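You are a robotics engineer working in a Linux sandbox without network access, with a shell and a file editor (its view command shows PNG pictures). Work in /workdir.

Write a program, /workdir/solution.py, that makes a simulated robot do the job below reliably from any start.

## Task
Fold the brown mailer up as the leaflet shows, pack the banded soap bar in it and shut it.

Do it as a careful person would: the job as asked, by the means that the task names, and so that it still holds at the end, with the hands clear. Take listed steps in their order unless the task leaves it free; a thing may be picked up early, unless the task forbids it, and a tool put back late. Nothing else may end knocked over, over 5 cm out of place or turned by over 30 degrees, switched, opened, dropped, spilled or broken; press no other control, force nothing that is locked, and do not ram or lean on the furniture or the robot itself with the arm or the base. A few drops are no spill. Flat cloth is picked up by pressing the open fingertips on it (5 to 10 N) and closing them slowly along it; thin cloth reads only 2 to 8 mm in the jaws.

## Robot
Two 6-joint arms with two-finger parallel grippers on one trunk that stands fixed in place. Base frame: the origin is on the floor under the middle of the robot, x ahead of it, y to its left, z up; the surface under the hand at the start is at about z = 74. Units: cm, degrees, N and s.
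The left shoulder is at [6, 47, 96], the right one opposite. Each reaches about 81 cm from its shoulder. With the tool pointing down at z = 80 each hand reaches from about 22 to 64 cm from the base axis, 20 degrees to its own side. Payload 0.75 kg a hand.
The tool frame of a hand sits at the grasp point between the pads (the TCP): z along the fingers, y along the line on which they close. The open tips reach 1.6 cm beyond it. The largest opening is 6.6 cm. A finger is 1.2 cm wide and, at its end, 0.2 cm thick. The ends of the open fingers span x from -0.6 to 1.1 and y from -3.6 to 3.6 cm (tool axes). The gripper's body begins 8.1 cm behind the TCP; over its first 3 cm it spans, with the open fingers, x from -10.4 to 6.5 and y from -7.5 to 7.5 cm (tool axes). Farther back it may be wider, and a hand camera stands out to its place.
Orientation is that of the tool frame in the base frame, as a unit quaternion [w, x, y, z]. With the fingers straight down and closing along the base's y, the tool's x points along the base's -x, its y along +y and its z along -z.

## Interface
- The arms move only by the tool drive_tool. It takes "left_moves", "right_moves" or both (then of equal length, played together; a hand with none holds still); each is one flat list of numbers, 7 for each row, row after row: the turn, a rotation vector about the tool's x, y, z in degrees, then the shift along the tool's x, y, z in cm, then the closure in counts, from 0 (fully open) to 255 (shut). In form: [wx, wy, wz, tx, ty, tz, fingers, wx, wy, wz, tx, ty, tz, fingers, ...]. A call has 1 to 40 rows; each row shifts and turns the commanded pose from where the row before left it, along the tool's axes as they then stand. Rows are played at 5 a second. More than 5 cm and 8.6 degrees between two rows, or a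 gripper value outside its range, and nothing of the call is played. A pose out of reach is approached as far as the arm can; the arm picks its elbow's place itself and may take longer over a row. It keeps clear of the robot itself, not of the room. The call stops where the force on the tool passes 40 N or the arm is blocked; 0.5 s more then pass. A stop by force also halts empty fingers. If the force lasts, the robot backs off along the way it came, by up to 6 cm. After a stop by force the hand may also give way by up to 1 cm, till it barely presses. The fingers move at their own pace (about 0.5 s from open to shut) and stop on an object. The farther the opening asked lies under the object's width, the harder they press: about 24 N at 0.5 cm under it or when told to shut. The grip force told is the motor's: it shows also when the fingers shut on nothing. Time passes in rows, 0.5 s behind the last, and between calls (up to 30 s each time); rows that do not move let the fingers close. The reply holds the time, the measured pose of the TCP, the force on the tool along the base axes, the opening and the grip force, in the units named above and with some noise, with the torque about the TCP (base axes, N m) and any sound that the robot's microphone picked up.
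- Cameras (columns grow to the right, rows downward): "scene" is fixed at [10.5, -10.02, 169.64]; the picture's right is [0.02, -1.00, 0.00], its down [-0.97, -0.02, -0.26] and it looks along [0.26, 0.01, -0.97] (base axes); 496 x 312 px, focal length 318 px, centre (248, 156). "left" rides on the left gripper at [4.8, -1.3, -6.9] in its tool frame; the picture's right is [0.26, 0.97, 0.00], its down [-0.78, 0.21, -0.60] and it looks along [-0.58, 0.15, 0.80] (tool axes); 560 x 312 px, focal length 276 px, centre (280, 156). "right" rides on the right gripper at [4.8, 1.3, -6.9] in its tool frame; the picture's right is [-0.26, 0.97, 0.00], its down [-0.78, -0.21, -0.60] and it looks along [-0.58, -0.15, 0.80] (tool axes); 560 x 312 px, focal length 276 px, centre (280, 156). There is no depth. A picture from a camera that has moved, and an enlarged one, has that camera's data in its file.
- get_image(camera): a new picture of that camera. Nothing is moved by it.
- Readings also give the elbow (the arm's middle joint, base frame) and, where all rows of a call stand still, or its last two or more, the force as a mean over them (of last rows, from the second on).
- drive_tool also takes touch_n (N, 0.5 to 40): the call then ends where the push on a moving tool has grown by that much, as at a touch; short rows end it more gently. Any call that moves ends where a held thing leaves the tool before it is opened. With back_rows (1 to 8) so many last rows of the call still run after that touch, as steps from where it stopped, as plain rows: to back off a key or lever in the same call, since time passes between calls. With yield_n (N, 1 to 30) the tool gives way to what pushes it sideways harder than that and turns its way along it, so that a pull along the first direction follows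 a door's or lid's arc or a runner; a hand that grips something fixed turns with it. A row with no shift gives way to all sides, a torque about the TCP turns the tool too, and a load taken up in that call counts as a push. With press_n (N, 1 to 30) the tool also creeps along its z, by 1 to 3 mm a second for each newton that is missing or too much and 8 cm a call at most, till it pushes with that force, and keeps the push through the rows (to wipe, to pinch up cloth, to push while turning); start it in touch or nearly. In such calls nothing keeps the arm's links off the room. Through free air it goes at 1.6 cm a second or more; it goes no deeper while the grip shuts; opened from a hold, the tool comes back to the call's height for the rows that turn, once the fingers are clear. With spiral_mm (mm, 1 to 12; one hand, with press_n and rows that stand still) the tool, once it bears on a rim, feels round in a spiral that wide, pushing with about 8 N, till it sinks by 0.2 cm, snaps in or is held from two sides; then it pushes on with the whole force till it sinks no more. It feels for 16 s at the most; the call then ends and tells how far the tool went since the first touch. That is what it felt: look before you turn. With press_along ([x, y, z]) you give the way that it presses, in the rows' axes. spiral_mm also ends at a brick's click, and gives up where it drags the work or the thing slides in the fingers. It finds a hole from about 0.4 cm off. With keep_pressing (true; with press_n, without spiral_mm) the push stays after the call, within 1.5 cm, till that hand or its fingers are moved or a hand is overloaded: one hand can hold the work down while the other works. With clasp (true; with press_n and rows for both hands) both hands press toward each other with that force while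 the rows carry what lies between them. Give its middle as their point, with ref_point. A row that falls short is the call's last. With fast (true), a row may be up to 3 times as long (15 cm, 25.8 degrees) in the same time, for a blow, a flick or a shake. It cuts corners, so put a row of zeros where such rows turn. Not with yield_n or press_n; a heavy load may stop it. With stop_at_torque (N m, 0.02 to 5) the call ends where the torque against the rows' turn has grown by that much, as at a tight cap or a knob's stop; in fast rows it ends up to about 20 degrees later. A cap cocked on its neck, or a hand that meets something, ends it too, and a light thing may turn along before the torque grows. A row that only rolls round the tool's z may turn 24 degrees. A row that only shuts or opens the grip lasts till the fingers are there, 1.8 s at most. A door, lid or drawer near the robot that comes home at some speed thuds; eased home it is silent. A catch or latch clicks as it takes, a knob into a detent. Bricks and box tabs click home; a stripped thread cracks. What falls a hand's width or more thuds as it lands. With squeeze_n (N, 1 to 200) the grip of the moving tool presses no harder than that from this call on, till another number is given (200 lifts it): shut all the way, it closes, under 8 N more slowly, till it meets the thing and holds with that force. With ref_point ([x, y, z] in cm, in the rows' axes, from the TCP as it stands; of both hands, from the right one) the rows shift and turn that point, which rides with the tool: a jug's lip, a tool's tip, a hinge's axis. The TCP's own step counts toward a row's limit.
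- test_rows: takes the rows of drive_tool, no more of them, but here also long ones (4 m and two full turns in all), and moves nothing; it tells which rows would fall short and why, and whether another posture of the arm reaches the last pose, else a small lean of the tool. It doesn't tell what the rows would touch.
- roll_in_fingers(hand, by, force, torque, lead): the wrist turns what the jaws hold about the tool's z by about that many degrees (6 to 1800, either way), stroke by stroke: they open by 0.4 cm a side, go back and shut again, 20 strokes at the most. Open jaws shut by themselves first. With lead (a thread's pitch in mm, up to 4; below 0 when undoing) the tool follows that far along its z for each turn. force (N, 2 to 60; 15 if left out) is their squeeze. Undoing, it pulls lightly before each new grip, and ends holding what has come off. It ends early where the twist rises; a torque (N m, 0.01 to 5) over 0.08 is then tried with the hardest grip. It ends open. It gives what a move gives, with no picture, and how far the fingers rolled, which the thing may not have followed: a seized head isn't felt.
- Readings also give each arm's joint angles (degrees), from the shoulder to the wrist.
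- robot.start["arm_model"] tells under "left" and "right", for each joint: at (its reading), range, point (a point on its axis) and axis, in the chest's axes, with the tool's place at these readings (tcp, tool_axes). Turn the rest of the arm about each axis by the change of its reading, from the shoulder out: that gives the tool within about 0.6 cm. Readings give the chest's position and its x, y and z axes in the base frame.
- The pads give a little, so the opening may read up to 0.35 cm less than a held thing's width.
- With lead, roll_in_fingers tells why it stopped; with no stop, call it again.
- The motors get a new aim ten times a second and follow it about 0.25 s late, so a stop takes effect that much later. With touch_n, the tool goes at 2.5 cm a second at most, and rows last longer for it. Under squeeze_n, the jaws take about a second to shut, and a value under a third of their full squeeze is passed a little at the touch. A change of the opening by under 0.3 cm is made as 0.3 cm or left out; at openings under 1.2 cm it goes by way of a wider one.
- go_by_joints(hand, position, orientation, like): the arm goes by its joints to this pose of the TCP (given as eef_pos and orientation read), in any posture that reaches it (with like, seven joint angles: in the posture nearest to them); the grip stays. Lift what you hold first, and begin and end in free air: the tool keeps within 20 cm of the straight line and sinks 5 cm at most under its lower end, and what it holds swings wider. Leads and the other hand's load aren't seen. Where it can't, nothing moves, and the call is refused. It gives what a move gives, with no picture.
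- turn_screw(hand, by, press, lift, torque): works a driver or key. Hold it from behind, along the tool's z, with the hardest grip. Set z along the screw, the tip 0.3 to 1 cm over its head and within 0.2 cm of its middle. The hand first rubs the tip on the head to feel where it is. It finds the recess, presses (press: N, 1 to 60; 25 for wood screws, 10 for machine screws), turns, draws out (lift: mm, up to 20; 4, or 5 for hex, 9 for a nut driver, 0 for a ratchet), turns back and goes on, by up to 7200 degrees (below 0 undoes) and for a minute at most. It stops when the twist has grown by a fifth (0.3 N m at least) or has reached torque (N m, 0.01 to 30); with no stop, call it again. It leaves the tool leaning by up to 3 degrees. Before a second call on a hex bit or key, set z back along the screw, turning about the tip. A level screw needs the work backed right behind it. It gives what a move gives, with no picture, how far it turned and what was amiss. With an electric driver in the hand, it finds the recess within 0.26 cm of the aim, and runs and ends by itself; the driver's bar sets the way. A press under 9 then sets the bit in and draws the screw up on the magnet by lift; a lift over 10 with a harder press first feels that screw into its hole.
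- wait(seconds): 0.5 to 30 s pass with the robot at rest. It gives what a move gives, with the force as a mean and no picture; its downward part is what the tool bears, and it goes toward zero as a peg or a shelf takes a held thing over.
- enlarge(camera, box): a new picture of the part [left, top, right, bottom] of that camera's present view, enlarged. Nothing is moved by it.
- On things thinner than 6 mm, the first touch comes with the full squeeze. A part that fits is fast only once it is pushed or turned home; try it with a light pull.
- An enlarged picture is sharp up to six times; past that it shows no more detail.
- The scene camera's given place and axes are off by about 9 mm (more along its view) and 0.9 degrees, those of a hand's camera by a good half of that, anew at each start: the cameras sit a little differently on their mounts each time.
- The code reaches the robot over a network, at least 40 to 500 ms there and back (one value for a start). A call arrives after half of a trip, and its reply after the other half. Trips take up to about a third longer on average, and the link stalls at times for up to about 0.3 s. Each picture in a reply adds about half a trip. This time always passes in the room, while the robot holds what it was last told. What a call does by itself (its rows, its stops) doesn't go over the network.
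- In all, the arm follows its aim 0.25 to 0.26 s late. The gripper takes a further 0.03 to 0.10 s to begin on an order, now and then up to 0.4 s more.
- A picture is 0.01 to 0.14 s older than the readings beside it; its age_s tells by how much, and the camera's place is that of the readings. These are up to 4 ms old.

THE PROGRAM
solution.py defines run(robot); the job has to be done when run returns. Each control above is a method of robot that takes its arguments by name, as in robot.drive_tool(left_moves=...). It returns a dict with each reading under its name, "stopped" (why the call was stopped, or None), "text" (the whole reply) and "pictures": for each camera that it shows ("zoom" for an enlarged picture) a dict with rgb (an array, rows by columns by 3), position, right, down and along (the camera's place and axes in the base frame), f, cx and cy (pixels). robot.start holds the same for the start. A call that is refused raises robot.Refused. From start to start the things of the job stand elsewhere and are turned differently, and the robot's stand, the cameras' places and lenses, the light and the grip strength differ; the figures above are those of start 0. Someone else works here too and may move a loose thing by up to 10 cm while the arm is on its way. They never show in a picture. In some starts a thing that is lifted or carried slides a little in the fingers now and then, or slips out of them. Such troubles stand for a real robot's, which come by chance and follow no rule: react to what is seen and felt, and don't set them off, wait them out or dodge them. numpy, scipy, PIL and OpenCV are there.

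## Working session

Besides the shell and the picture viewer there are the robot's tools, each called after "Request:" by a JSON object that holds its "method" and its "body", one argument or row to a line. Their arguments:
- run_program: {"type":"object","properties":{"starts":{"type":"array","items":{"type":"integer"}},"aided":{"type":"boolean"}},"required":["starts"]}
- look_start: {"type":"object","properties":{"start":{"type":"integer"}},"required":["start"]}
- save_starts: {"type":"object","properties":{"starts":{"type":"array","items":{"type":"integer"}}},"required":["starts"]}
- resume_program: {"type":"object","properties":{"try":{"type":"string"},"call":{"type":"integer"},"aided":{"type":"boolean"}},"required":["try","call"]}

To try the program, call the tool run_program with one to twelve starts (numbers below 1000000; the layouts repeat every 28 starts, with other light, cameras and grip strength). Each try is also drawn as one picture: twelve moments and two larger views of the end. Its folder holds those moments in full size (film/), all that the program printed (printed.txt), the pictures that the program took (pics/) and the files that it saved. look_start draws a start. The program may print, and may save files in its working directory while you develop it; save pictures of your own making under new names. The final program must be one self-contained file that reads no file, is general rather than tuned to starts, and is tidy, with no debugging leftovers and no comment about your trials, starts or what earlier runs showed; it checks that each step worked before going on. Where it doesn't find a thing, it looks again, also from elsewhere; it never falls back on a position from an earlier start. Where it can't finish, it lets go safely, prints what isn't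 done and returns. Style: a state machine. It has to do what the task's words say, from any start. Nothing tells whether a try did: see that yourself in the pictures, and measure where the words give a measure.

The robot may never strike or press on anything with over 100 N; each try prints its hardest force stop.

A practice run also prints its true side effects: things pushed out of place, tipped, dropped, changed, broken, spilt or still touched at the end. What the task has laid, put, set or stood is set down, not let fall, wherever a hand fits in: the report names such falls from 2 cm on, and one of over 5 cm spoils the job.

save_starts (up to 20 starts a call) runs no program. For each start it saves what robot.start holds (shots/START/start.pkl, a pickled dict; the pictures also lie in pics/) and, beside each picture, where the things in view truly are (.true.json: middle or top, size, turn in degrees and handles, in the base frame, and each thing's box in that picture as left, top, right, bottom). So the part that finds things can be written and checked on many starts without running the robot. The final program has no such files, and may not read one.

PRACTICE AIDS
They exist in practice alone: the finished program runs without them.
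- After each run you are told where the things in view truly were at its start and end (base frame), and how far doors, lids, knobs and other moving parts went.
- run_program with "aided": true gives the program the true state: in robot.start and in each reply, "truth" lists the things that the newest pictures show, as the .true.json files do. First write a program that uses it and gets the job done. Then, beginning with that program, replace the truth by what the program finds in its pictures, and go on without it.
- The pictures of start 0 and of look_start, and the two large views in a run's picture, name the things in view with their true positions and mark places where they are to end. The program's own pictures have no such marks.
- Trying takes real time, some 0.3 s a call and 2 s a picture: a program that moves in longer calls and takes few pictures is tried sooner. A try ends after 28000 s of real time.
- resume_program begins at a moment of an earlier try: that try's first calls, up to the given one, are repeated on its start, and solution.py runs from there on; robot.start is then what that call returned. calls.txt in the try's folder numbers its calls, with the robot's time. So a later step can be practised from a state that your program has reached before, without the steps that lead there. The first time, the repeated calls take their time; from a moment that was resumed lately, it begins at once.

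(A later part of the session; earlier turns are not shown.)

```bash
cd /workdir && sed -n 1,470p dev/task.py
```

```text
# ---------------------------------------------------------------- handling the mailer

OTHER = {"left": "right", "right": "left"}

# Where the mailer lies for a step, so that both hands can work on it. With the work top square to the robot: (x, y, heading);
# with the top at a slant: (depth from its near edge, place along that edge, heading).
Site = namedtuple("Site", "square slanting")
PRYING = Site((35.9, 1.0, 10), (7.8, -26.5, 26))
FOLDING = Site((35.4, 1.0, 10), (8.2, -26.5, 26))
CORNERING = Site((35.4, 1.0, 10), (8.5, -24.5, 7))
TURNED = Site((35.5, 2.5, -12), (8.5, -24.5, -8))
PACKING = Site((32.3, -2.0, 0), (7.0, -20.0, -9))
MIDDLE = Site((35.0, 0.0, 0), (9.0, -23.0, 0))


class Work:
    """Hands, eyes and mailer, and the moves that all steps share."""

    def __init__(self, robot):
        self.robot, self.hands = robot, Hands(robot)
        self.eyes, self.box = Eyes(robot, self.hands), None
        self.views, self.loose, self.taken, self.pressed = [], False, None, False

    @property
    def slanting(self):
        """Whether the work top stands at a slant to the robot, so that the right hand has to reach far."""
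        return self.eyes.top.angle > 20

    def on(self, panel, folds, spot, R, grip=None, **more):
        """Aim at a spot of the blank, with these creases folded so far."""
        return Aim(self.box.point(*spot, panel, folds), R, grip, **more)

    def held(self, name, tilt, bearing, roll):
        """Axes of a hand whose fingers lean by `tilt` toward the lid (bearing 0) or the mailer's far side (90)."""
        return rz(self.box.yaw) @ slanted(name, tilt, bearing, roll)

    def poke(self, panel, folds, spot, R, force=0.0, gap=0.0, finger=0, face=1):
        """Aim that puts a fingertip on the outside (face 1) or inside (-1) of a panel."""
        inward = face * self.box.frame(panel, folds)[0][:, 2]
        corner = np.clip(4 * R.T @ inward, -1, 1) * (0.6, 0.2, 0)
        return self.on(panel, folds, (*spot, CARD * (face < 0)), R, closure(gap), at=finger_tip(finger, gap) + corner, push=force * inward)

    def park(self, stance=WATCH):
        x, y, _ = self.site(MIDDLE)
        self.hands.travel({name: self.eyes.stance(name, stance, vec(x, y + 7 * s, TABLE), 35.5) for name, s in SIDE.items()})

    def look(self, *parts):
        """Take the hands away and find the mailer again, these parts newly folded."""
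        for stance, reach, swing in ((LOW if self.box.folds["lid"] > 80 else WATCH, 12, 24), ((15, 40, 40), 16, 60), ((5, 90, 90), 16, 180)):
            self.park(stance)
            self.views = self.eyes.views(self.box)
            box, fit = track(self.box, self.views, parts, reach, swing)
            self.seen(box, fit, parts)  #DEV
            if fit > 0.65:
                self.box, self.loose = box, True
                return
        raise Lost("the mailer is not seen standing on the table")

    def confirm(self):
        """Before the first touch after a look: is the mailer still where it was seen?"""
        if self.loose:
            box, fit = track(self.box, self.eyes.views(self.box), reach=11, swing=12)
            self.say("   confirm", box.place - self.box.place, round(fit, 2))  #DEV
            if fit > 0.5 and (np.abs(box.place - self.box.place) > (1.0, 1.0, 4.0)).any():
                raise Trouble("the mailer has been moved")
            self.loose = False

    def approach(self, aims, back=6.0, near=1.0, side=0.0):
        """Bring hands from afar to just short of their aims, along the fingers."""
        self.hands.travel({name: aim.but(side - back * aim.R[:, 2] + 2 * UP) for name, aim in aims.items()})
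        self.hands.move({name: aim.but(-near * aim.R[:, 2]) for name, aim in aims.items()}, step=1.5)
        self.hands.settle(*aims)
        self.confirm()

    def withdraw(self, *names, back=6.0, up=2.0):
        ways = {}
        for name in names:
            aim = self.hands[name].aim.but(push=(0, 0, 0))
            ways[name] = [aim.but(-0.6 * aim.R[:, 2]), aim.but(-back * aim.R[:, 2] + up * UP)]
        self.hands.move(ways, step=1.5)

    def let_go(self, name, gap=3.0, back=5.0):
        aim = self.hands[name].aim.but(push=(0, 0, 0))
        self.hands.move({name: [aim, aim.but(grip=closure(gap))]}, free=False, dwell=2)
        self.withdraw(name, back=back)

    def hold(self, name, aim, force=20.0, side=0.0):
        """Hold the mailer down with shut fingertips."""
        self.approach({name: aim}, side=side)
        self.hands.move({name: [aim, aim.but(push=(0, 0, -force))]}, step=0.5, free=False)

    def hold_floor(self, name, x, y, R):
        """With the lid up, the hand comes from the front, so that it nudges the lid back and does not land on its edge."""
        self.hold(name, Aim(self.box.point(x, y, CARD), R, SHUT), side=self.box.way(-3.2 * (self.box.folds["back"] > 80), 0, 0))

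    def hold_left_wall(self, tilt=72):
        """Nudge the tray into line with both fingertips, then hold it down by its left wall, just clear of the lid."""
        hands, R = self.hands, self.held("left", tilt, 90, 90)

        def aim(y, z):
            return Aim(self.box.point(-1.0, y, z), R, closure(5.2), at=TIP - (0.6 * np.sign(R[2, 0]), 0, 0))
        wall, nudge = 8.97 + 0.5 * cos(tilt), 0.6
        self.approach({"left": aim(wall + 0.8, 5.3)}, near=0.0)
        hands.move({"left": aim(wall - nudge, 5.3)}, step=0.4, free=False, dwell=2)
        self.box.centre += self.box.way(0, hands["left"].miss() @ self.box.way(0, 1, 0) - nudge, 0)
        hands.move({"left": [aim(wall + 0.4, 5.3), aim(wall + 0.4, 6.4), aim(8.62, 6.4)]}, step=0.8)
        hands.settle("left")
        hands.move({"left": [aim(8.62, 5.8), aim(8.62, 5.8).but(push=-12 * UP)]}, step=0.5, free=False)

    def leave_left_wall(self):
        aim = self.hands["left"].aim.but(push=(0, 0, 0))
        self.hands.move({"left": [aim, aim.but(0.5 * UP), aim.but(self.box.way(0, 6, 3))]}, step=1.5)

    def together(self, name, way, step=1.0, brace=0.85):
        """Move a hand that works on the mailer, while the hand that holds it down pushes back."""
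        holder = self.hands[OTHER[name]].aim
        braced = [holder.but(push=holder.push * UP - brace * aim.push * (1, 1, 0)) for aim in way]
        self.hands.move({name: way, OTHER[name]: braced}, step=step, free=False)

    def shut_on_card(self, name, aim):
        self.hands.move({name: aim}, step=0.8, free=False, dwell=3)
        if not 0.05 < self.hands[name].gap < 0.6:
            raise Trouble(f"the {name} hand did not get hold of the card")

    def pinch_front(self, name, y, slant=0.0, camera=1, depth=3.0):
        """Take the standing front wall by its faces at `y`, the hand slanting out to its own side."""
        box, upright = self.box, {"front": 89}
        axes = box.frame("front", upright)[0]
        R = tool_axes(axes @ vec(cos(slant), -SIDE[name] * sin(slant), 0), axes @ vec(0, camera * SIDE[name], 0))
        pinch = self.on("front", upright, (depth - 10.6, y, CARD / 2), R, SHUT)
        self.approach({name: pinch.but(box.way(-3.5 * cos(box.folds["front"]), 0, 0), grip=closure(4.5))}, near=0.0)
        self.shut_on_card(name, pinch)
        return pinch

    def tip_up(self, name, pinch, pivots, angle):
        """Tip the mailer about two of its corners; gives the way back."""
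        first, second = (self.box.point(*corner, 0) for corner in pivots)
        way = []
        for share in np.linspace(0, 1, 4):
            swing = turn(unit(second - first) * angle * share)
            way.append(pinch.but(point=first + swing @ (pinch.point - first) + 0.4 * share * UP, R=swing @ pinch.R))
        self.hands.move({name: way}, step=0.6, free=False, dwell=2)
        return way[::-1]

    def drag(self, place):
        """Press a fingertip of each hand on the flat blank and draw it to a place."""
        box, hands = self.box, self.hands
        halfway = vec(*place[:2], box.yaw + 0.3 * (place[2] - box.yaw))
        spots, axes = {}, {}

        def awkwardness(spot):
            backed = min(self.eyes.top.depth(blank.point(*spot)) for blank in (box, Mailer(*place))) > 2
            return not backed, abs(box.point(*spot)[0] - 35)
        for name, s in SIDE.items():
            spots[name] = min(((x, 10.5 * s, CARD) for x in (-3.5, 0, 3.5, 7.5)), key=awkwardness)
            leans = [slanted(name, tilt, 80, 0) for tilt in (12, 22, 32, 42)]
            beyond = box.point(*spots[name]) + (1.5, -1.5 * s, 2)
            axes[name] = next((R for R in leans if hands[name].reaches(Aim(beyond, R))), leans[-1])

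        def aims(where, force=0.0):
            return {name: Aim(Mailer(*where).point(*spots[name]), axes[name], SHUT, push=-force * UP) for name in HANDS}
        self.approach(aims(box.place))
        hands.move(aims(box.place), step=0.5, free=False)
        way = [aims(where, 9) for where in [*np.linspace(box.place, halfway, 4), *np.linspace(halfway, place, 4)[1:]]]
        hands.move({name: [both[name] for both in way] for name in HANDS}, step=0.6, free=False, dwell=2)
        lead = dict.fromkeys(HANDS, np.zeros(3))
        for _ in range(4):
            short = {name: (aim.point - hands[name].where()) * (1, 1, 0) for name, aim in way[-1].items()}
            if max(map(np.linalg.norm, short.values())) < 0.3:
                break
            lead = {name: lead[name] + short[name] for name in HANDS}
            hands.move({name: aim.but(lead[name]) for name, aim in way[-1].items()}, step=0.6, free=False, dwell=2)
        hands.move(way[-1], free=False)
        self.box = Mailer(*place, box.folds)
        self.withdraw(*HANDS)

    def slide(self, name, place):
        """Slide the mailer over the table with the hand that holds it."""
        aim, box = self.hands[name].aim, self.box
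        way = []
        for x, y, yaw in np.linspace(box.place, place, 5):
            R = rz(yaw - box.yaw)
            way.append(aim.but(point=vec(x, y, TABLE) + R @ (aim.point - box.centre), R=R @ aim.R))
        self.hands.move({name: way}, step=0.8, free=False)
        self.box = Mailer(*place, box.folds)

    def site(self, site):
        """Place and heading of a working site, shifted sideways with the free part of the work top."""
        top = self.eyes.top
        if not top:
            return vec(*site.square)
        (u, v, heading), usual = (vec(top.near, 0, 0) + site.slanting, -2.5) if self.slanting else (site.square, 23.5)
        x, y, _ = rz(top.angle) @ vec(u, v + np.interp(top.left - usual, (-7, 0, 5), (-5.6, 0, 2)), 0)
        return vec(x, y, heading)

    def bring_to(self, place, exactly=False):
        """Move the mailer to where both hands can work on it, unless it is there."""
        overhung = self.box.folds["tuck"] > 30 and self.box.folds["lid"] > -15
        for slack in (0.5 if exactly else 1.0, 1.0, 1.5, 2.0):
            if (np.abs((self.box.place - place) @ rz(self.eyes.top.angle)) < (slack + overhung) * vec(1.0, 1.6, 4.0)).all():
                return
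            if self.box.folds["front"] < 45:
                self.drag(place)
            elif overhung:
                self.hold_left_wall(tilt=60)
                self.slide("left", place)
                self.leave_left_wall()
            else:
                name = "left" if self.box.centre[1] > -5 and self.box.yaw < 20 else "right"
                self.pinch_front(name, 3.0 * SIDE[name], 26, -1, 1.5 if self.box.locked("right outer") else 3.0)    # above the soap
                self.slide(name, place)
                self.let_go(name, back=8)
            self.look("front", "back")
        raise Trouble("the mailer does not stay where it is put")

    def set_back(self):
        """Put the soap bar down where it was taken, if it is still in the hand."""
        taken, self.taken = self.taken, None
        if taken and self.hands["right"].gap > 2:
            height = max(self.hands["right"].where(TIP)[2] - taken.point[2], 0)
            self.hands.travel({"right": taken.but(height * UP)})
            self.hands.move({"right": taken}, step=1.0, free=False)

    def back_off(self):
        """After a step that went wrong: open both hands and draw them out along their fingers."""
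        hands, waiting = self.hands, list(HANDS)
        for step in (hands.slacken, self.set_back):
            with suppress(Trouble):
                step()
        for name in HANDS * 2:
            with suppress(Trouble):
                if name in waiting:
                    hands.move({name: hands[name].aim.but(grip=closure(hands[name].gap + 3))}, free=False, dwell=3, squeeze_n=200)
                    if hands[name].where(TIP)[2] < TABLE + 21:
                        self.withdraw(name, back=7, up=3)
                    waiting.remove(name)
        with suppress(Trouble):
            self.park()
        hands.agree()


# ---------------------------------------------------------------- the steps

# How the hand is held while it turns an ear: (ear's angle, lean, bearing, roll)
EAR_HANDS = {
    "left back ear": ((-20, 42, 105, -120), (20, 42, 92, -135), (90, 46, 90, -180), (138, 50, 88, -192)),
    "right back ear": ((-20, 46, 80, 60), (90, 46, 75, 60), (140, 48, 70, 62)),
    "left front ear": ((-20, 14, 100, -180), (138, 18, 100, -180)),
    "right front ear": ((-20, 14, 50, -80), (90, 15, 75, -90), (140, 20, 95, -90)),
}
# Where and how the other hand holds the floor down meanwhile: (x, y, lean, bearing, roll)
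EAR_HOLDS = {"left": (-0.8, 3.6, 15, 75, -180), "right": (-1.0, -2.5, 20, 52, -90)}
# Folds from which on an ear counts as folded in, and a wing as turned far enough to be crimped
EAR_IN, WING_TURNED = {"front": 45, "back": 65}, 38


def spring_back(peak):
    """The angle that a crease keeps after it was folded so far."""
    return 0.62 * peak - 5.5 * np.sign(peak)


class Job(Work):
    """The leaflet's steps. Card springs back, so each crease is folded well past where it is to stay."""

    def survey(self):
        """Find the flat blank, and learn from it where the hands and cameras truly are."""
        eyes, hands = self.eyes, self.hands
        aside = {name: Aim((32, 2 + 30 * s, 94), DOWN, OPEN) for name, s in SIDE.items()}

        def blank(view, guess=Mailer(36, -2, 0), swing=180):
            return follow(search(guess, [view], 21, swing, 1.5), [view])[0]
        hands.travel(aside)
        view = eyes.scene_view(vec(40, -2, TABLE), 34)
        box = before = blank(view)
        if not locate_camera(view, box):
            self.park()
            box = blank(eyes.hand_view("left"))
            hands.travel(aside)
            before = blank(eyes.scene_view(box.point(5, 0, 0), 23), box, 12)
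        sightings = {}
        for name in HANDS:
            sightings[name] = eyes.sightings(name, box)
            hands.travel({name: aside[name]})
            view = eyes.scene_view(box.point(5, 0, 0), 23)
            again = blank(view, before, 36)
            self.say("   survey", box.place, before.place, again.place, len(sightings[name]))  #DEV
            if np.linalg.norm(again.centre - before.centre) > 1.0:
                raise Trouble("the blank has been moved")
        box = eyes.calibrate(box, sightings)
        self.say("   calibrated", box.place, [len(sightings[name]) for name in HANDS])  #DEV
        if locate_camera(view, box):
            eyes.scene.pose = view.pose
        scene = eyes.scene_view(box.centre, 60)
        self.park()
        eyes.top, self.box = find_top(scene, [scene, *eyes.views(box)]), box
        if self.slanting:
            hands["right"].stretch = 56.3        # this arm works far out there, and an arm that is almost straight misjudges its force
        self.anchor()  #DEV
        self.say("   top", eyes.top)  #DEV

    # -- front and back walls

    def pad(self, along=0, forward=4):
        """Axes of an open hand whose outer pad faces the front wall's edge, and which finger that is."""
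        out, edge = self.box.way(-1, 0, 0), self.box.way(0, -1, 0)
        R = turn(forward * edge) @ tool_axes(-UP * cos(along) - edge * sin(along), edge)
        return R, int(np.sign(R[:, 1] @ out))

    def lift_front(self):
        if self.slanting:
            self.scoop_front()
        else:
            self.pry_front()
        self.box.folds["front"] = 30
        self.withdraw(*HANDS)

    def scoop_front(self):
        """Put a fingertip under the front wall where it overhangs the work top, and lift it."""
        (R, finger), y = self.pad(forward=35), -3.5

        def aim(angle, force=0.0, x=-9.5):
            folds = {"front": angle}
            return self.on("front", folds, (x, y, 0), R, closure(5.0), at=finger_tip(finger, 5.0), push=force * self.box.frame("front", folds)[0][:, 2])
        self.hold_behind_front(0.0, -2.0)
        self.approach({"right": aim(-15, x=-12.0)}, back=4, near=0.0)
        self.together("right", [aim(-26)] + [aim(a, 3) for a in np.linspace(-14, 72, 8)], step=0.8)
        self.note("scooped", "right", "left")  #DEV
        self.together("right", [aim(50), aim(25), aim(20, x=-12.5)], step=1.2)

    def pry_front(self):
        """Seat a pad on the table against the front wall's edge, and lift the edge by friction."""
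        box, top, push = self.box, 44, 8.0
        (R, finger), y = self.pad(), 2.3 if box.centre[1] < -1.5 else -2.3

        def aim(angle, off=0.0, force=0.0, up=0.0):
            axes = box.frame("front", {"front": angle})[0]
            return self.on("front", {"front": angle}, (-10.6 - off, y, 0), R, closure(5.0), at=finger_tip(finger, 5.0),
                           push=force * axes[:, 0] + up * axes[:, 2])
        self.hold_behind_front(2.1, y)
        self.approach({"right": aim(0, 0.5)})
        seat = [aim(0, 0.5), aim(0, 0.5, 0, -7), aim(0, 0, 0, -7), aim(0, 0, 3, -7), aim(0, 0, 6, -7), aim(0, 0, 6, -13), aim(0, 0, push, -13)]
        self.together("right", seat, step=0.4, brace=1.0)
        lift = [aim(a, 0, np.interp(a, (25, 42), (push, 7)), 4.5) for a in np.linspace(2, top, 8)]
        self.together("right", [aim(0, 0, push)] + lift, step=0.5, brace=1.0)
        self.note("pried", "right", "left")  #DEV
        self.together("right", [aim(top, 0, 4), aim(top), aim(top, 1.5)])

    def sweep_front(self, begin):
        """Push the lifted front wall over, with a pad behind its edge, and let it spring back."""
        box, hands = self.box, self.hands
        (R, finger), overlap = self.pad(along=15), 1.1

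        def aim(angle, off=0.0, load=0.0):
            gap, axes = np.interp(angle, (30, 100), (5.0, 2.5)), box.frame("front", {"front": angle})[0]
            result = self.on("front", {"front": angle}, (-10.6 + (angle > 90) * overlap, -4.5, 0), R, closure(gap), at=finger_tip(finger, gap))
            result.point += box.way(-off, 0, 0) - (angle <= 90) * overlap * UP
            result.point[2] = max(result.point[2], TABLE + 0.35)
            result.push = load * (5 * axes[:, 2] + np.interp(angle, (20, 50), (6.0, 1.5)) * axes[:, 0])
            return result
        clear = aim(begin, 1.5)
        if np.linalg.norm(hands["right"].where() - clear.point) > 8:
            hands.travel({"right": clear.but((overlap + 3) * UP)})
        hands.move({"right": [clear.but((overlap + 1) * UP), clear]}, step=1.5)
        self.together("right", [aim(begin), aim(begin + 1, 0, 1)] + [aim(a, 0, 1) for a in np.linspace(begin + 8, 143, 9)], step=1.5)
        self.robot.wait(seconds=3)
        self.note("swept", "right")  #DEV
        self.together("right", [aim(a) for a in np.linspace(138, 76, 5)] + [aim(76, 1.5), aim(76, 1.5).but((overlap + 2) * UP)], step=2.5)
        box.folds["front"] = 76

    def hold_behind_front(self, x, y):
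        self.hold("left", Aim(self.box.point(x, y, CARD), self.box.axes(lean(-25, -26), (-0.55, -0.83, 0)), SHUT), 22)

    def fold_front(self):
        self.hold_behind_front(3.4, -1.0 + 2.0 * (self.box.centre[1] < -1.5))
        self.sweep_front(min(self.box.folds["front"] - 2, 60))
        self.withdraw(*HANDS)

    def hold_right_flap(self):
        self.hold_floor("right", 2 if self.slanting else -2, -13.9, self.held("right", 35, 90, 0))

    def raise_back(self):
        """Tip the blank by its front wall, slip a finger under the lid and lift the back wall with it."""
        box, hands = self.box, self.hands

        def fork(angle, load=0.0):
            folds = {"back": min(angle, 140), "lid": min(angle / 3, 10) * load + max(angle - 140, 0)}
            R = rz(np.interp(angle, (12, 27, 100), (19, 10, -20))) @ self.held("left", 54, 90, np.interp(angle, (12, 27), (28, 18)))
            edge = np.interp(angle, (50, 90), (1, 0))
            return self.on("tuck", folds, (22.8, 5 + 2.3 * edge, 0), R, OPEN, at=finger_tip(1) + vec(0.7 * (1 - edge), 0, -2.5 * edge),
                           push=load * 1.6 * box.frame("lid", folds)[0][:, 2])
        flat, begin = box.folds["back"] < 10, max(box.folds["back"] - 4, 8.2)
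        under = fork(begin)
        hands.travel({"left": under.but(box.way(0, 4.5, 5))})
        hands.move({"left": under.but(box.way(0, 4.5, 0))})
        hands.settle("left")
        if flat:
            lower = self.tip_up("right", self.pinch_front("right", 5.5, 16), ((4.6, -20.4), (24.5, -7.0)), 10)
            hands.move({"left": under}, step=1.5)
            hands.move({"right": lower}, step=0.8, free=False)
            self.let_go("right")
            self.hold_floor("right", -1.0, 1.0, box.axes(lean(5, 12), (0.2 * self.slanting, -1, 0)))
            self.together("left", [fork(a, 1) for a in np.linspace(10, 62, 6)], step=1.5)
            self.together("left", [fork(a) for a in np.linspace(55, 26, 4)], step=2.5)
            self.withdraw("right", back=7)
            self.note("half", "left")  #DEV
        self.hold_right_flap()
        if not flat:
            hands.move({"left": under}, step=1.5)
        self.together("left", [fork(a, 1) for a in np.linspace(32 if flat else begin + 6, 80, 5)], step=1.5)
        self.together("left", [fork(a, 1) for a in np.linspace(90, 143, 6)], step=1.5)
        self.robot.wait(seconds=3)
        self.note("143", "left")  #DEV
        self.together("left", [fork(a) for a in np.linspace(135, 70, 6)], step=2.5)
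        box.folds.update(back=77, lid=4)
        self.withdraw(*HANDS)

    def crease_back(self):
        """Lay the back wall over and press it down, so that it stays upright."""
        box, hands = self.box, self.hands
        self.hold_right_flap()

        def aim(angle, x, force=0.0, bend=2.0):
            R = self.held("left", np.interp(angle, (95, 136), (42, 16)), np.interp(angle, (95, 136), (99, 110)), 0)
            return self.poke("back" if x < 10.65 else "lid", {"back": angle, "lid": bend}, (x, 1.5), R, force)
        behind = aim(min(box.folds["back"] - 14, 62), 21.5)
        hands.travel({"left": [behind.but(box.way(0, 14, 5)), behind.but(4 * UP)]})
        hands.move({"left": behind})
        over = [aim(a, 21.5, 1.5, 6) for a in np.linspace(80, 136, 6)]
        self.together("left", over + [aim(138, 17, 2, 6), aim(139, 13, 3, 4), aim(140, 9.5, 5)], step=1.5)
        press = aim(151, 9.5, 10.5)
        self.together("left", [press.but(push=press.push * (0.6, 0.6, 1.1))], step=0.5)
        self.robot.wait(seconds=10)
        self.note("pressed", "left")  #DEV
        way = [aim(140, 9.5), aim(136, 13), aim(132, 17), aim(128, 21.5)] + [aim(a, 21.5) for a in np.linspace(115, 75, 4)]
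        self.together("left", way, step=2.5)
        hands.move({"left": way[-1].but(box.way(1, 0, 6))})
        box.folds.update({"back": 88, "left back ear": -20, "right back ear": -20})
        self.withdraw("right")

    # -- ears and side walls

    def fold_ear(self, name, panel):
        table = np.array(EAR_HANDS[panel], float)
        spot = (7.4 if "back" in panel else -7.4, 12.1 * SIDE[name])

        def aim(angle, force=0.0):
            R = self.held(name, *(np.interp(angle, table[:, 0], table[:, i]) for i in (1, 2, 3)))
            return self.poke(panel, {panel: angle}, spot, R, force)
        begin = min(self.box.folds[panel], 0)
        clear = 1.8 if "back" in panel else -0.8 - 4 * cos(self.box.folds["front"])    # the wall leans out over the ear
        self.approach({name: aim(begin - 19).but(self.box.way(clear, 0, 0))}, near=0.0)
        self.together(name, [aim(a, 1.8) for a in np.linspace(begin, 142, 12)], step=0.8)
        self.robot.wait(seconds=3)
        self.note(panel, name)  #DEV
        self.together(name, [aim(a) for a in np.linspace(128, 60, 5)], step=1.5)
        self.box.folds[panel] = 82
        self.withdraw(name)

    def fold_ears(self, name):
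        box, other = self.box, OTHER[name]
        x, y, *stance = EAR_HOLDS[other]
        self.hold_floor(other, x, y, self.held(other, *stance))
        back, front = f"{name} back ear", f"{name} front ear"
        if box.folds[back] < EAR_IN["back"]:
            self.fold_ear(name, back)
        if box.folds[front] < EAR_IN["front"]:
            self.hands.travel({name: Aim(box.point(-3, 20 * SIDE[name], 14), self.held(name, *EAR_HANDS[front][0][1:]))})
            self.fold_ear(name, front)
```

```bash
cd /workdir && sed -n 471,898p dev/task.py
```

```text
        self.withdraw(other)

    def right_back_wall(self, name):
        """Push the lid from behind till it is upright: short of that the ear stands too high, past it the wing is in the way."""
        box, hands, s = self.box, self.hands, SIDE[name]
        R = self.held(name, 45, 100, 0)

        def aim(angle, force=0.0):
            return self.poke("lid", {"back": angle, "lid": 2}, (19.5, 5 * s), R, force)
        hands.travel({name: aim(60).but(box.way(0, 11 * s, 2))})
        hands.move({name: aim(60)})
        self.together(name, [aim(78, 1), aim(90, 1)], step=1.2)
        self.together(name, [aim(75)], step=1.2)
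        hands.move({name: aim(72).but(box.way(0, 11 * s, 2))})
        self.note("left it", name)  #DEV
        box.folds["back"] = 87

    def hold_front(self, name):
        """Keep the front wall upright and the mailer down; gives the aim of the pinch."""
        pinch = self.pinch_front(name, 3.0 * SIDE[name], 26, -1)
        self.hands.move({name: pinch.but(push=(0, 0, -14))}, free=False)
        return pinch

    def raise_side(self, name):
        """Tip the mailer, slip a finger under the side flap and lift the outer wall."""
        box, hands, other, s = self.box, self.hands, OTHER[name], SIDE[name]

        def fork(angle, load=0.0):
            bend = min(angle / 4, 12) * load
            folds, R = side_folds(name, angle, bend, bend), self.held(name, np.interp(angle, (20, 90), (55, 42)), 95, 0)
            finger, edge = int(np.sign(R[:, 1] @ box.way(0, s, 0))), np.interp(angle, (25, 50), (1, 0))
            return self.on(f"{name} inner", folds, (-1, s * (18.4 + 2 * edge), 0), R, OPEN, at=finger_tip(finger) - 2.5 * edge * UP,
                           push=load * 1.8 * box.frame(f"{name} inner", folds)[0][:, 2])
        pinch, under = self.pinch_front(other, -3.0 * s, 26, -1), fork(25)
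        hands.travel({name: under.but(box.way(0, 3.5 * s, 6))})
        hands.move({name: under.but(box.way(0, 3.5 * s, 0))})
        hands.settle(name)
        pivot = 8.97 if box.folds[f"{other} outer"] > 45 else 20.4
        rise = 6.6 - box.point(0, 20.4 * s, 0, f"{name} inner")[2] + TABLE
        lower = self.tip_up(other, pinch, ((-4.6 * s, -pivot * s), (4.6 * s, -pivot * s)), np.degrees(max(rise, 0) / (20.4 + pivot)))
        hands.move({name: under}, step=1.5)
        self.note("under", name, other)  #DEV
        hands.move({other: lower + [pinch.but(push=(0, 0, -20))]}, step=0.8, free=False)
        self.together(name, [fork(a, 1) for a in np.linspace(25, 93, 7)], step=1.2)
        self.robot.wait(seconds=2)
        self.note("raised", name)  #DEV
        self.together(name, [fork(a) for a in np.linspace(85, 42, 4)], step=2.5)
        box.folds.update(side_folds(name, 50, 5, 3))
        self.withdraw(name, back=5, up=0)
        self.let_go(other, back=8)

    def roll_side(self, name):
        """Push the inner wall over the ears with one finger, till the open jaws stand astride the whole wall."""
        box, hands, s = self.box, self.hands, SIDE[name]

        def axes(tilt):
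            early = np.interp(tilt, (12, 18), (0, 1))
            R = box.axes(lean(8 - 7 * early, -s * tilt), (1, 0.2 * s * early, 0))
            return R, int(np.sign(R[:, 1] @ box.way(0, s, 0)))

        def inner(angle, curl, tilt, force, y=19.2):
            (R, finger), x = axes(tilt), np.interp(curl, (80, 135), (-3.0, -1.1))    # at first the camera has to pass in front of the lid
            return self.poke(f"{name} inner", side_folds(name, angle, curl / 2, curl / 2), (x, y * s), R, force, FULL_GAP, -finger)

        def outer(angle, x, y, tilt, gap):
            R, finger = axes(tilt)
            return self.poke(f"{name} outer", {f"{name} outer": angle}, (x, y * s), R, 2, gap, finger)
        raised, curled = min(box.folds[f"{name} outer"], 65), box.folds[f"{name} top"] + box.folds[f"{name} inner"]
        if curled < 75:
            y = np.interp(curled, (35, 60), (19.2, 17.6))
            way = [inner(raised, min(curled, 10), 20, 1, y), inner((raised + 88) / 2, curled + 5, 20, 1.5, y), inner(88, curled + 15, 18, 2, y)]
            later = (96, 35, 14), (95, 55, 10), (92, 80, 6), (91, 100, 3), (90, 120, 0), (90, 140, 0)
            way += [inner(angle, curl, tilt, 3) for angle, curl, tilt in later if curl > curled + 15]
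        else:                                                                        # it was rolled before, and has sprung open
            way = [outer(angle, -3.0, 13.9, 22, FULL_GAP) for angle in np.linspace(raised, 91, 4)]
            way += [outer(91, -3.0, 13.9, 22, 4.4), outer(91, -2.0, 13.0, 0, 4.2), outer(90, -1.1, 11.4, 0, 3.0)]
        behind = way[0].but(box.way(0, 3.0 * s, 0) + 0.5 * UP, push=(0, 0, 0))
        hands.travel({name: behind.but(box.way(0, 2 * s, 6))})
        hands.move({name: behind})
        self.together(name, way, step=0.8)
        self.note("rolled", name)  #DEV

    def latch_side(self, name):
        """Squeeze the wall flat, lifting the tab over the floor, then draw the tab down till it clicks into its slot."""
        box, hands, arm = self.box, self.hands, self.hands[name]
        squeeze = Aim(box.point(-1.1, 8.5 * SIDE[name], 2.6), box.axes(lean(8, 0), (1, 0, 0)), SHUT)
        hands.clicks = 0
        for _ in range(4):
            hands.move({name: squeeze.but(-0.4 * UP, grip=closure(2.0))}, step=0.4, free=False, squeeze_n=200)
            hands.move({name: squeeze}, free=False, dwell=5)
            self.note("squeezed", name)  #DEV
            if arm.gap < 0.55:
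                raise Trouble(f"the {name} wall is not between the fingers")
            if arm.gap > 1.1:
                hands.move({name: squeeze.but(0.3 * UP, push=5 * UP)}, step=0.3, free=False, dwell=3)
                hands.move({name: squeeze}, step=0.3, free=False)
                self.note("lifted", name)  #DEV
            hands.move({name: squeeze}, free=False, dwell=3, squeeze_n=11)
            for depth in (0.8, 1.4):
                if arm.gap < 1.3 and not hands.clicks:
                    hands.move({name: squeeze.but(-depth * UP, push=-12 * depth * UP)}, step=0.3, free=False, dwell=2)
            hands.move({name: Aim(arm.where(TIP), squeeze.R, SHUT)}, free=False, squeeze_n=200)
            self.note("latched", name)  #DEV
            if hands.clicks:
                box.folds.update(locked_folds(name))
                return
        raise Trouble(f"the {name} tab did not click")

    def fold_side(self, name):
        box, other = self.box, OTHER[name]
        self.hold_front(other)
        if not box.locked(f"{other} outer"):
            self.right_back_wall(name)
        self.roll_side(name)
        self.latch_side(name)
        self.let_go(other, back=8)
        if name == "left":
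            self.slide(name, self.site(TURNED))
        self.let_go(name, gap=4.0, back=8)

    # -- packing

    def open_lid(self):
        """Push the lid back, so that it stays out of the way."""
        box, hands, peak = self.box, self.hands, -80

        def aim(angle, force=0.0):
            R = self.held("right", np.interp(-angle, (0, 60), (55, 45)), 5, 0)
            return self.poke("lid", {"lid": angle}, (19.6, -3.5), R, force, face=-1)
        pinch = self.pinch_front("left", 3.0, 26, -1)
        if (np.abs(box.place - self.site(PACKING)) > (0.5, 0.5, 2.0)).any():
            self.slide("left", self.site(PACKING))
            box, pinch = self.box, hands["left"].aim
        hands.move({"left": pinch.but(push=(0, 0, -14))}, free=False)
        before = aim(20)
        hands.travel({"right": before.but(-8 * before.R[:, 2])})
        hands.move({"right": before})
        self.together("right", [aim(a, 1.5) for a in np.linspace(0, peak, 7)], step=1.2)
        self.robot.wait(seconds=3)
        self.note("opened", "right")  #DEV
        self.together("right", [aim(a) for a in np.linspace(peak + 10, -15, 4)], step=2.5)
        box.folds["lid"] = spring_back(peak)
        self.withdraw("right")
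        self.let_go("left", back=8)

    def sight_soap(self):
        """Find the soap bar from afar, then look at it closely from above."""
        hands, eyes = self.hands, self.eyes
        soap = find_soap([eyes.scene_view(eyes.top.point(18, 42), 26)]) or find_soap(self.views[:1])
        places = [soap.centre] if soap else []
        for target in places + [eyes.top.point(depth, across) for depth in (10, 24) for across in (51, 39)]:
            for _ in range(3):
                hands.travel({"right": eyes.stance("right", (8, 45, 0), target + 2 * UP, 27)})
                soap = find_soap([eyes.hand_view("right")])
                self.say("   soap", soap, self.soap())  #DEV
                if not soap:
                    break
                if soap.miss < 0.25 and np.linalg.norm(soap.centre - target) < 3:
                    return soap
                target = soap.centre
        raise Trouble("the soap bar is not in sight")

    def take_soap(self, soap):
        """Lift the soap bar just off the table; gives how the hand leans on it."""
        hands = self.hands
        point, upright = soap.centre + 1.1 * UP, rz(soap.yaw) @ DOWN
        take = Aim(point, hands["right"].leaned(point, upright), closure(soap.size[1] + 1.1))
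        hands.travel({"right": take.but(11 * UP)})
        hands.move({"right": take.but((soap.size[2] + 0.2) * UP)}, step=1.5)
        hands.settle("right")
        if not soap_in_place(soap, self.eyes.hand_view("right")):
            raise Trouble("the soap bar has been moved")
        hands.move({"right": take}, step=0.8)
        self.taken = take.but(grip=SHUT)
        hands.move({"right": self.taken}, free=False, dwell=6, squeeze_n=14)
        self.carry_soap(soap, [self.taken.but(1.5 * UP)], step=0.8)
        return rotvec(upright.T @ take.R)

    def carry_soap(self, soap, way, **options):
        self.hands.move({"right": way}, **options)
        self.say("   gap", self.hands["right"].gap)  #DEV
        if abs(self.hands["right"].gap - soap.size[1]) > 0.5:
            raise Trouble("the soap bar is not between the fingers")

    def pack_soap(self):
        """Carry the soap bar low to the tray, lift it over the side wall and set it down on the floor."""
        box, hands = self.box, self.hands
        soap = self.sight_soap()
        tilt = np.clip(self.take_soap(soap), -24, 24)                # with more, the camera would meet the side wall
        put = Aim(box.point(0, abs(tilt[1]) / 20, CARD + 1.1), rz(box.yaw + 90) @ DOWN @ turn(tilt), SHUT)
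        beside = put.but(box.way(-1, -21, 1.3))
        self.carry_soap(soap, [beside.but(R=self.taken.R), beside])
        self.loose = True
        self.confirm()
        self.carry_soap(soap, [put.but(box.way(-1, -17.5, 3)), put.but(box.way(-1, -16, 7.2)), put.but(box.way(-1, -5, 7.2)), put.but(6.8 * UP)], step=1.5)
        hands.settle("right")
        self.carry_soap(soap, [put.but(0.8 * UP)], step=1.0)
        hands.move({"right": put.but(push=(0, 0, -4))}, step=0.3, free=False)
        self.note("down", "right")  #DEV
        self.taken = None
        hands.move({"right": put.but(grip=closure(5.7))}, free=False, dwell=3, squeeze_n=200)
        hands.move({"right": [put.but(6.5 * UP, grip=None), put.but(box.way(-1, -22, 9), grip=None)]}, step=1.5)

    # -- the lid

    def flap_grip(self, name, panel, angle, grip=SHUT):
        """Aim of a hand that holds the tuck flap or a wing by its faces."""
        s, folds = SIDE[name], {panel: angle}
        spot, slant, camera = ((23.0, 3.8 * s), 60, 1) if panel == "tuck" else ((14.8, 9.7 * s), 63, -1)
        axes = self.box.frame(panel, folds)[0]
        R = tool_axes(axes @ vec(-cos(slant), -s * sin(slant), 0), axes @ vec(camera, 0, 0))
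        return self.on(panel, folds, (*spot, CARD / 2), R, grip)

    def take_flap(self, name, panel):
        angle = self.box.folds[panel]
        self.approach({name: self.flap_grip(name, panel, angle, closure(5.0))}, near=0.0)
        self.shut_on_card(name, self.flap_grip(name, panel, angle))

    def twist(self, name, panel, peak):
        """Turn a held flap about its crease, and ease it back."""
        box, hands, rest = self.box, self.hands, spring_back(peak) - 2
        hands.move({name: [self.flap_grip(name, panel, a) for a in np.linspace(box.folds[panel], peak, 12)]}, step=1.2, free=False)
        self.robot.wait(seconds=3)
        self.note("twisted", name)  #DEV
        hands.move({name: [self.flap_grip(name, panel, a) for a in np.linspace(peak, rest, 5)]}, step=2.0, free=False)
        box.folds[panel] = rest

    def crimp(self, name):
        """Push a half-folded wing over with one finger, squeeze it onto the lid and let it spring back."""
        box, hands, s, panel = self.box, self.hands, SIDE[name], f"{name} wing"
        lid, lever = box.frame("lid")[0], 3.1
        R = tool_axes(lid @ vec(-sin(18), -s * cos(18), 0), -lid[:, 0])
        finger = int(np.sign(R[:, 1] @ lid[:, 2]))

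        def aim(angle, force=0.0):
            gap = lever * sin(max(angle, 90)) + np.interp(angle, (95, 115), (1.5, 0.5))
            return self.poke(panel, {panel: angle}, (15.2, s * (7.72 + lever)), R, 0, gap, finger).but(push=-force * s * lid[:, 1])

        def jaws(gap):
            return self.on("lid", {}, (15.2, s * (7.72 - lever), gap / 2), R, closure(gap))
        begin = min(box.folds[panel], 60)
        self.approach({name: aim(begin - 25)}, back=2.5, near=0.0)
        hands.move({name: [aim(a, 4) for a in np.linspace(begin, 130, 7)]}, step=0.8, free=False)
        hands.move({name: [aim(150, 2), jaws(1.1)]}, step=0.8, free=False)
        self.robot.wait(seconds=3)
        self.note("crimped", name)  #DEV
        hands.move({name: [jaws(4.5), jaws(FULL_GAP).but(-0.5 * lid[:, 2])]}, step=0.5, free=False)
        box.folds[panel] = 94
        self.withdraw(name, back=7, up=0)

    def fold_tuck(self):
        """The tuck flap stays short of square, so that it springs against the front wall and keeps the lid shut."""
        name, other = HANDS if self.slanting else HANDS[::-1]
        self.take_flap(other, f"{other} wing")
        self.take_flap(name, "tuck")
        self.twist(name, "tuck", 120)
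        self.let_go(name)
        self.let_go(other)

    def turn_wings(self):
        for name in HANDS:
            self.take_flap(name, f"{name} wing")
        for name in HANDS:
            if self.box.folds[f"{name} wing"] < WING_TURNED:
                self.twist(name, f"{name} wing", 100)
        for name in HANDS:
            self.let_go(name)

    def fold_wing(self, name):
        other = OTHER[name]
        self.take_flap(other, f"{other} wing")
        self.crimp(name)
        self.let_go(other, back=7)

    def lower_lid(self):
        """Push the lid over from behind, so that it comes to rest leaning forward."""
        box, hands = self.box, self.hands

        def aim(lid, force=0.0):
            R = self.held("right", np.interp(lid, (-40, 50), (55, 40)), np.interp(lid, (-40, 50), (108, 100)), 0)
            return self.poke("lid", {"lid": lid}, (18.8, -2.5), R, force)
        self.hold_left_wall()
        begin = box.folds["lid"]
        hands.travel({"right": aim(begin - 14).but(box.way(0, -11, 1))})
        hands.move({"right": aim(begin - 14)}, step=1.5)
        hands.move({"right": [aim(a, 1.2) for a in np.linspace(begin, 60, 9)]}, step=1.2, free=False)
        self.robot.wait(seconds=2)
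        self.note("lowered", "right", "left")  #DEV
        hands.move({"right": [aim(a) for a in (45, 30, 12)]}, step=1.5, free=False)
        box.folds["lid"] = 24
        hands.move({"right": aim(12).but(6 * UP)})
        self.leave_left_wall()

    def astride(self, lid, tuck=None, front=3.2, force=0.0, drive=0.0, tilt=0.0):
        """Aim of the right hand with one fingertip on the lid and the other on the tuck flap, or open if `tuck` is None."""
        box, folds = self.box, {"lid": lid, "tuck": tuck or 180 - lid}
        rear, sideways = box.point(17.9, 1.5, 0, "lid", folds), box.way(0, 1, 0)
        across = rear - box.point(20.6 + front, 1.5, 0, "tuck", folds) if tuck else FULL_GAP * box.way(cos(tilt), 0, sin(tilt))
        gap, R = np.linalg.norm(across), tool_axes(cos(20) * cross(sideways, unit(across)) + sin(20) * sideways, -sideways)
        return Aim(rear, R, closure(gap), at=finger_tip(int(np.sign(R[:, 1] @ across)), gap) - (0.5, 0, 0),
                   push=force * box.frame("lid", folds)[0][:, 2] + box.way(drive, 0, 0))

    def bear_on_lid(self, way, leeway):
        self.hands.move({"right": way}, step=0.5, free=False, dwell=2)
        self.note("bear", "right", "left")  #DEV
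        if np.linalg.norm(self.hands["right"].miss()) > leeway:
            raise Trouble("the lid does not come down")

    def tuck_in(self):
        """Pinch the tuck flap in while the lid comes down, till it is behind the front wall."""
        self.hold_left_wall()
        lid, tuck = min(self.box.folds["lid"] + 5, 50), min(self.box.folds["tuck"], 90)
        self.approach({"right": self.astride(lid, tuck)}, back=3.0)
        self.bear_on_lid([self.astride(lid, tuck), self.astride(max(lid, 42), tuck + 6, force=2)], 2.0)
        pinch = np.linspace((max(lid, 44), tuck + 14, 1.0), (54, 113, 3.4), 5)
        self.bear_on_lid([self.astride(a, t, force=2, drive=drive) for a, t, drive in pinch], 2.0)
        down = [self.astride(a, 113, front, force=2, drive=3) for a, front in ((58, 3.2), (63, 3.0), (68, 2.5), (72, 2.0))]
        self.bear_on_lid([*down, self.astride(74, force=3)], 2.5)
        self.leave_left_wall()

    def shut_lid(self):
        """Tuck the flap in, unless it is in, and press the lid home."""
        lid, self.pressed = self.box.folds["lid"], False
        if lid < 60 or self.box.folds["tuck"] < 80:
            self.tuck_in()
        else:
            self.approach({"right": self.astride(min(lid - 6, 78))})
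        self.bear_on_lid([self.astride(80, force=4), self.astride(90, force=5, tilt=-5), self.astride(90, force=16, tilt=-5)], 2.0)
        self.robot.wait(seconds=3)
        self.pressed = self.hands["right"].miss()[2] < 0.6
        self.box.folds.update(lid=91, tuck=88)
        self.withdraw("right")
        self.robot.wait(seconds=5)


# ---------------------------------------------------------------- the state machine

State = namedtuple("State", "task place act parts done needs", defaults=[()])
TRIES = 7


def folded(**ranges):
    """Test that these panels' folds lie within their ranges."""
    return lambda job: all(low <= job.box.folds[panel.replace("_", " ")] <= high for panel, (low, high) in ranges.items())


def ears_state(side):
    ears = {f"{side} {wall} ear": (least, 130) for wall, least in EAR_IN.items()}
    return State(f"fold the {side} ears in", CORNERING, lambda job: job.fold_ears(side), ["front", "back", *ears], folded(**ears))


def side_states(side, place):
    def raised(job):
        outer, top, inner = (job.box.folds[panel] for panel in side_folds(side, *LOCKED))
        return outer + 0.3 * (top + inner) > 30
    return [State(f"raise the {side} wall", place, lambda job: job.raise_side(side), [f"{side} outer", "front"], raised, [f"fold the {side} ears in"]),
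            State(f"roll the {side} wall in", place, lambda job: job.fold_side(side), [side, "front", "back"],
                  lambda job: job.box.locked(f"{side} outer"), [f"raise the {side} wall"])]


def wing_state(side):
    return State(f"fold the {side} wing", PACKING, lambda job: job.fold_wing(side), ["lid", f"{side} wing"],
                 folded(**{f"{side} wing": (82, 120)}), ["turn the wings in"])


STATES = {state.task: state for state in (
    State("find the flat mailer", None, Job.survey, [], lambda job: True),
    State("lift the front wall", PRYING, Job.lift_front, ["front"], folded(front=(17, 110))),
    State("fold the front wall up", FOLDING, Job.fold_front, ["front"], folded(front=(62, 110)), ["lift the front wall"]),
    State("raise the back wall", FOLDING, Job.raise_back, ["front", "back", "lid"], folded(back=(60, 110))),
    State("crease the back wall", FOLDING, Job.crease_back, ["back", "lid", "left back ear", "right back ear"],
          folded(back=(78, 110)), ["raise the back wall"]),
    ears_state("left"),
    ears_state("right"),
    *side_states("left", CORNERING),
    *side_states("right", TURNED),
    State("open the lid wide", None, Job.open_lid, ["lid"], folded(lid=(-60, -33))),
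    State("pack the soap bar", PACKING, Job.pack_soap, ["lid"], lambda job: soap_inside(job.box, job.views)),
    State("fold the tuck flap", PACKING, Job.fold_tuck, ["lid", "tuck"], folded(tuck=(52, 90))),
    State("turn the wings in", PACKING, Job.turn_wings, ["lid", "left wing", "right wing"],
          folded(left_wing=(WING_TURNED, 120), right_wing=(WING_TURNED, 120))),
    wing_state("right"),
    wing_state("left"),
    State("bring the lid forward", PACKING, Job.lower_lid, ["lid"], folded(lid=(10, 120))),
    State("shut the lid", PACKING, Job.shut_lid, ["closure"], lambda job: job.pressed and job.box.folds["lid"] > 86, ["bring the lid forward"]),
)}


def attempt(job, state, tries):
    """One go at a state: put the mailer in place, act, look; tells whether the state's work is seen done."""
    try:
        if state.place is not None:
            job.bring_to(job.site(state.place), exactly=tries > 2)
        state.act(job)
        job.look(*state.parts)
    except (Trouble, job.robot.Refused) as trouble:
        print(f"{state.task}: {trouble}")
        job.say("TROUBLE", state.task, trouble)  #DEV
        job.note("trouble", force=True)  #DEV
        job.back_off()
        if not job.box:
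            return False
        job.look(*state.parts)
    return state.done(job)


def work_through(job, agenda):
    """Take the states in turn. One that fails is tried again, after those before it whose work has come undone."""
    tries = Counter()
    while agenda and tries[agenda[0]] < TRIES:
        state = STATES[agenda[0]]
        job.begin(state.task, tries[state.task])  #DEV
        tries[state.task] += 1
        if attempt(job, state, tries[state.task]):
            del agenda[0]
        else:
            agenda[:0] = [task for task in state.needs if not STATES[task].done(job)]


def run(robot):
    job, agenda = Job(robot), list(STATES)
    try:
        work_through(job, agenda)
    except (Lost, Trouble, robot.Refused) as trouble:
        print(trouble)
        with suppress(Trouble, robot.Refused):
            job.back_off()
    print("not done: " + ", ".join(agenda) if agenda else "the soap bar is packed and the mailer is shut")
```

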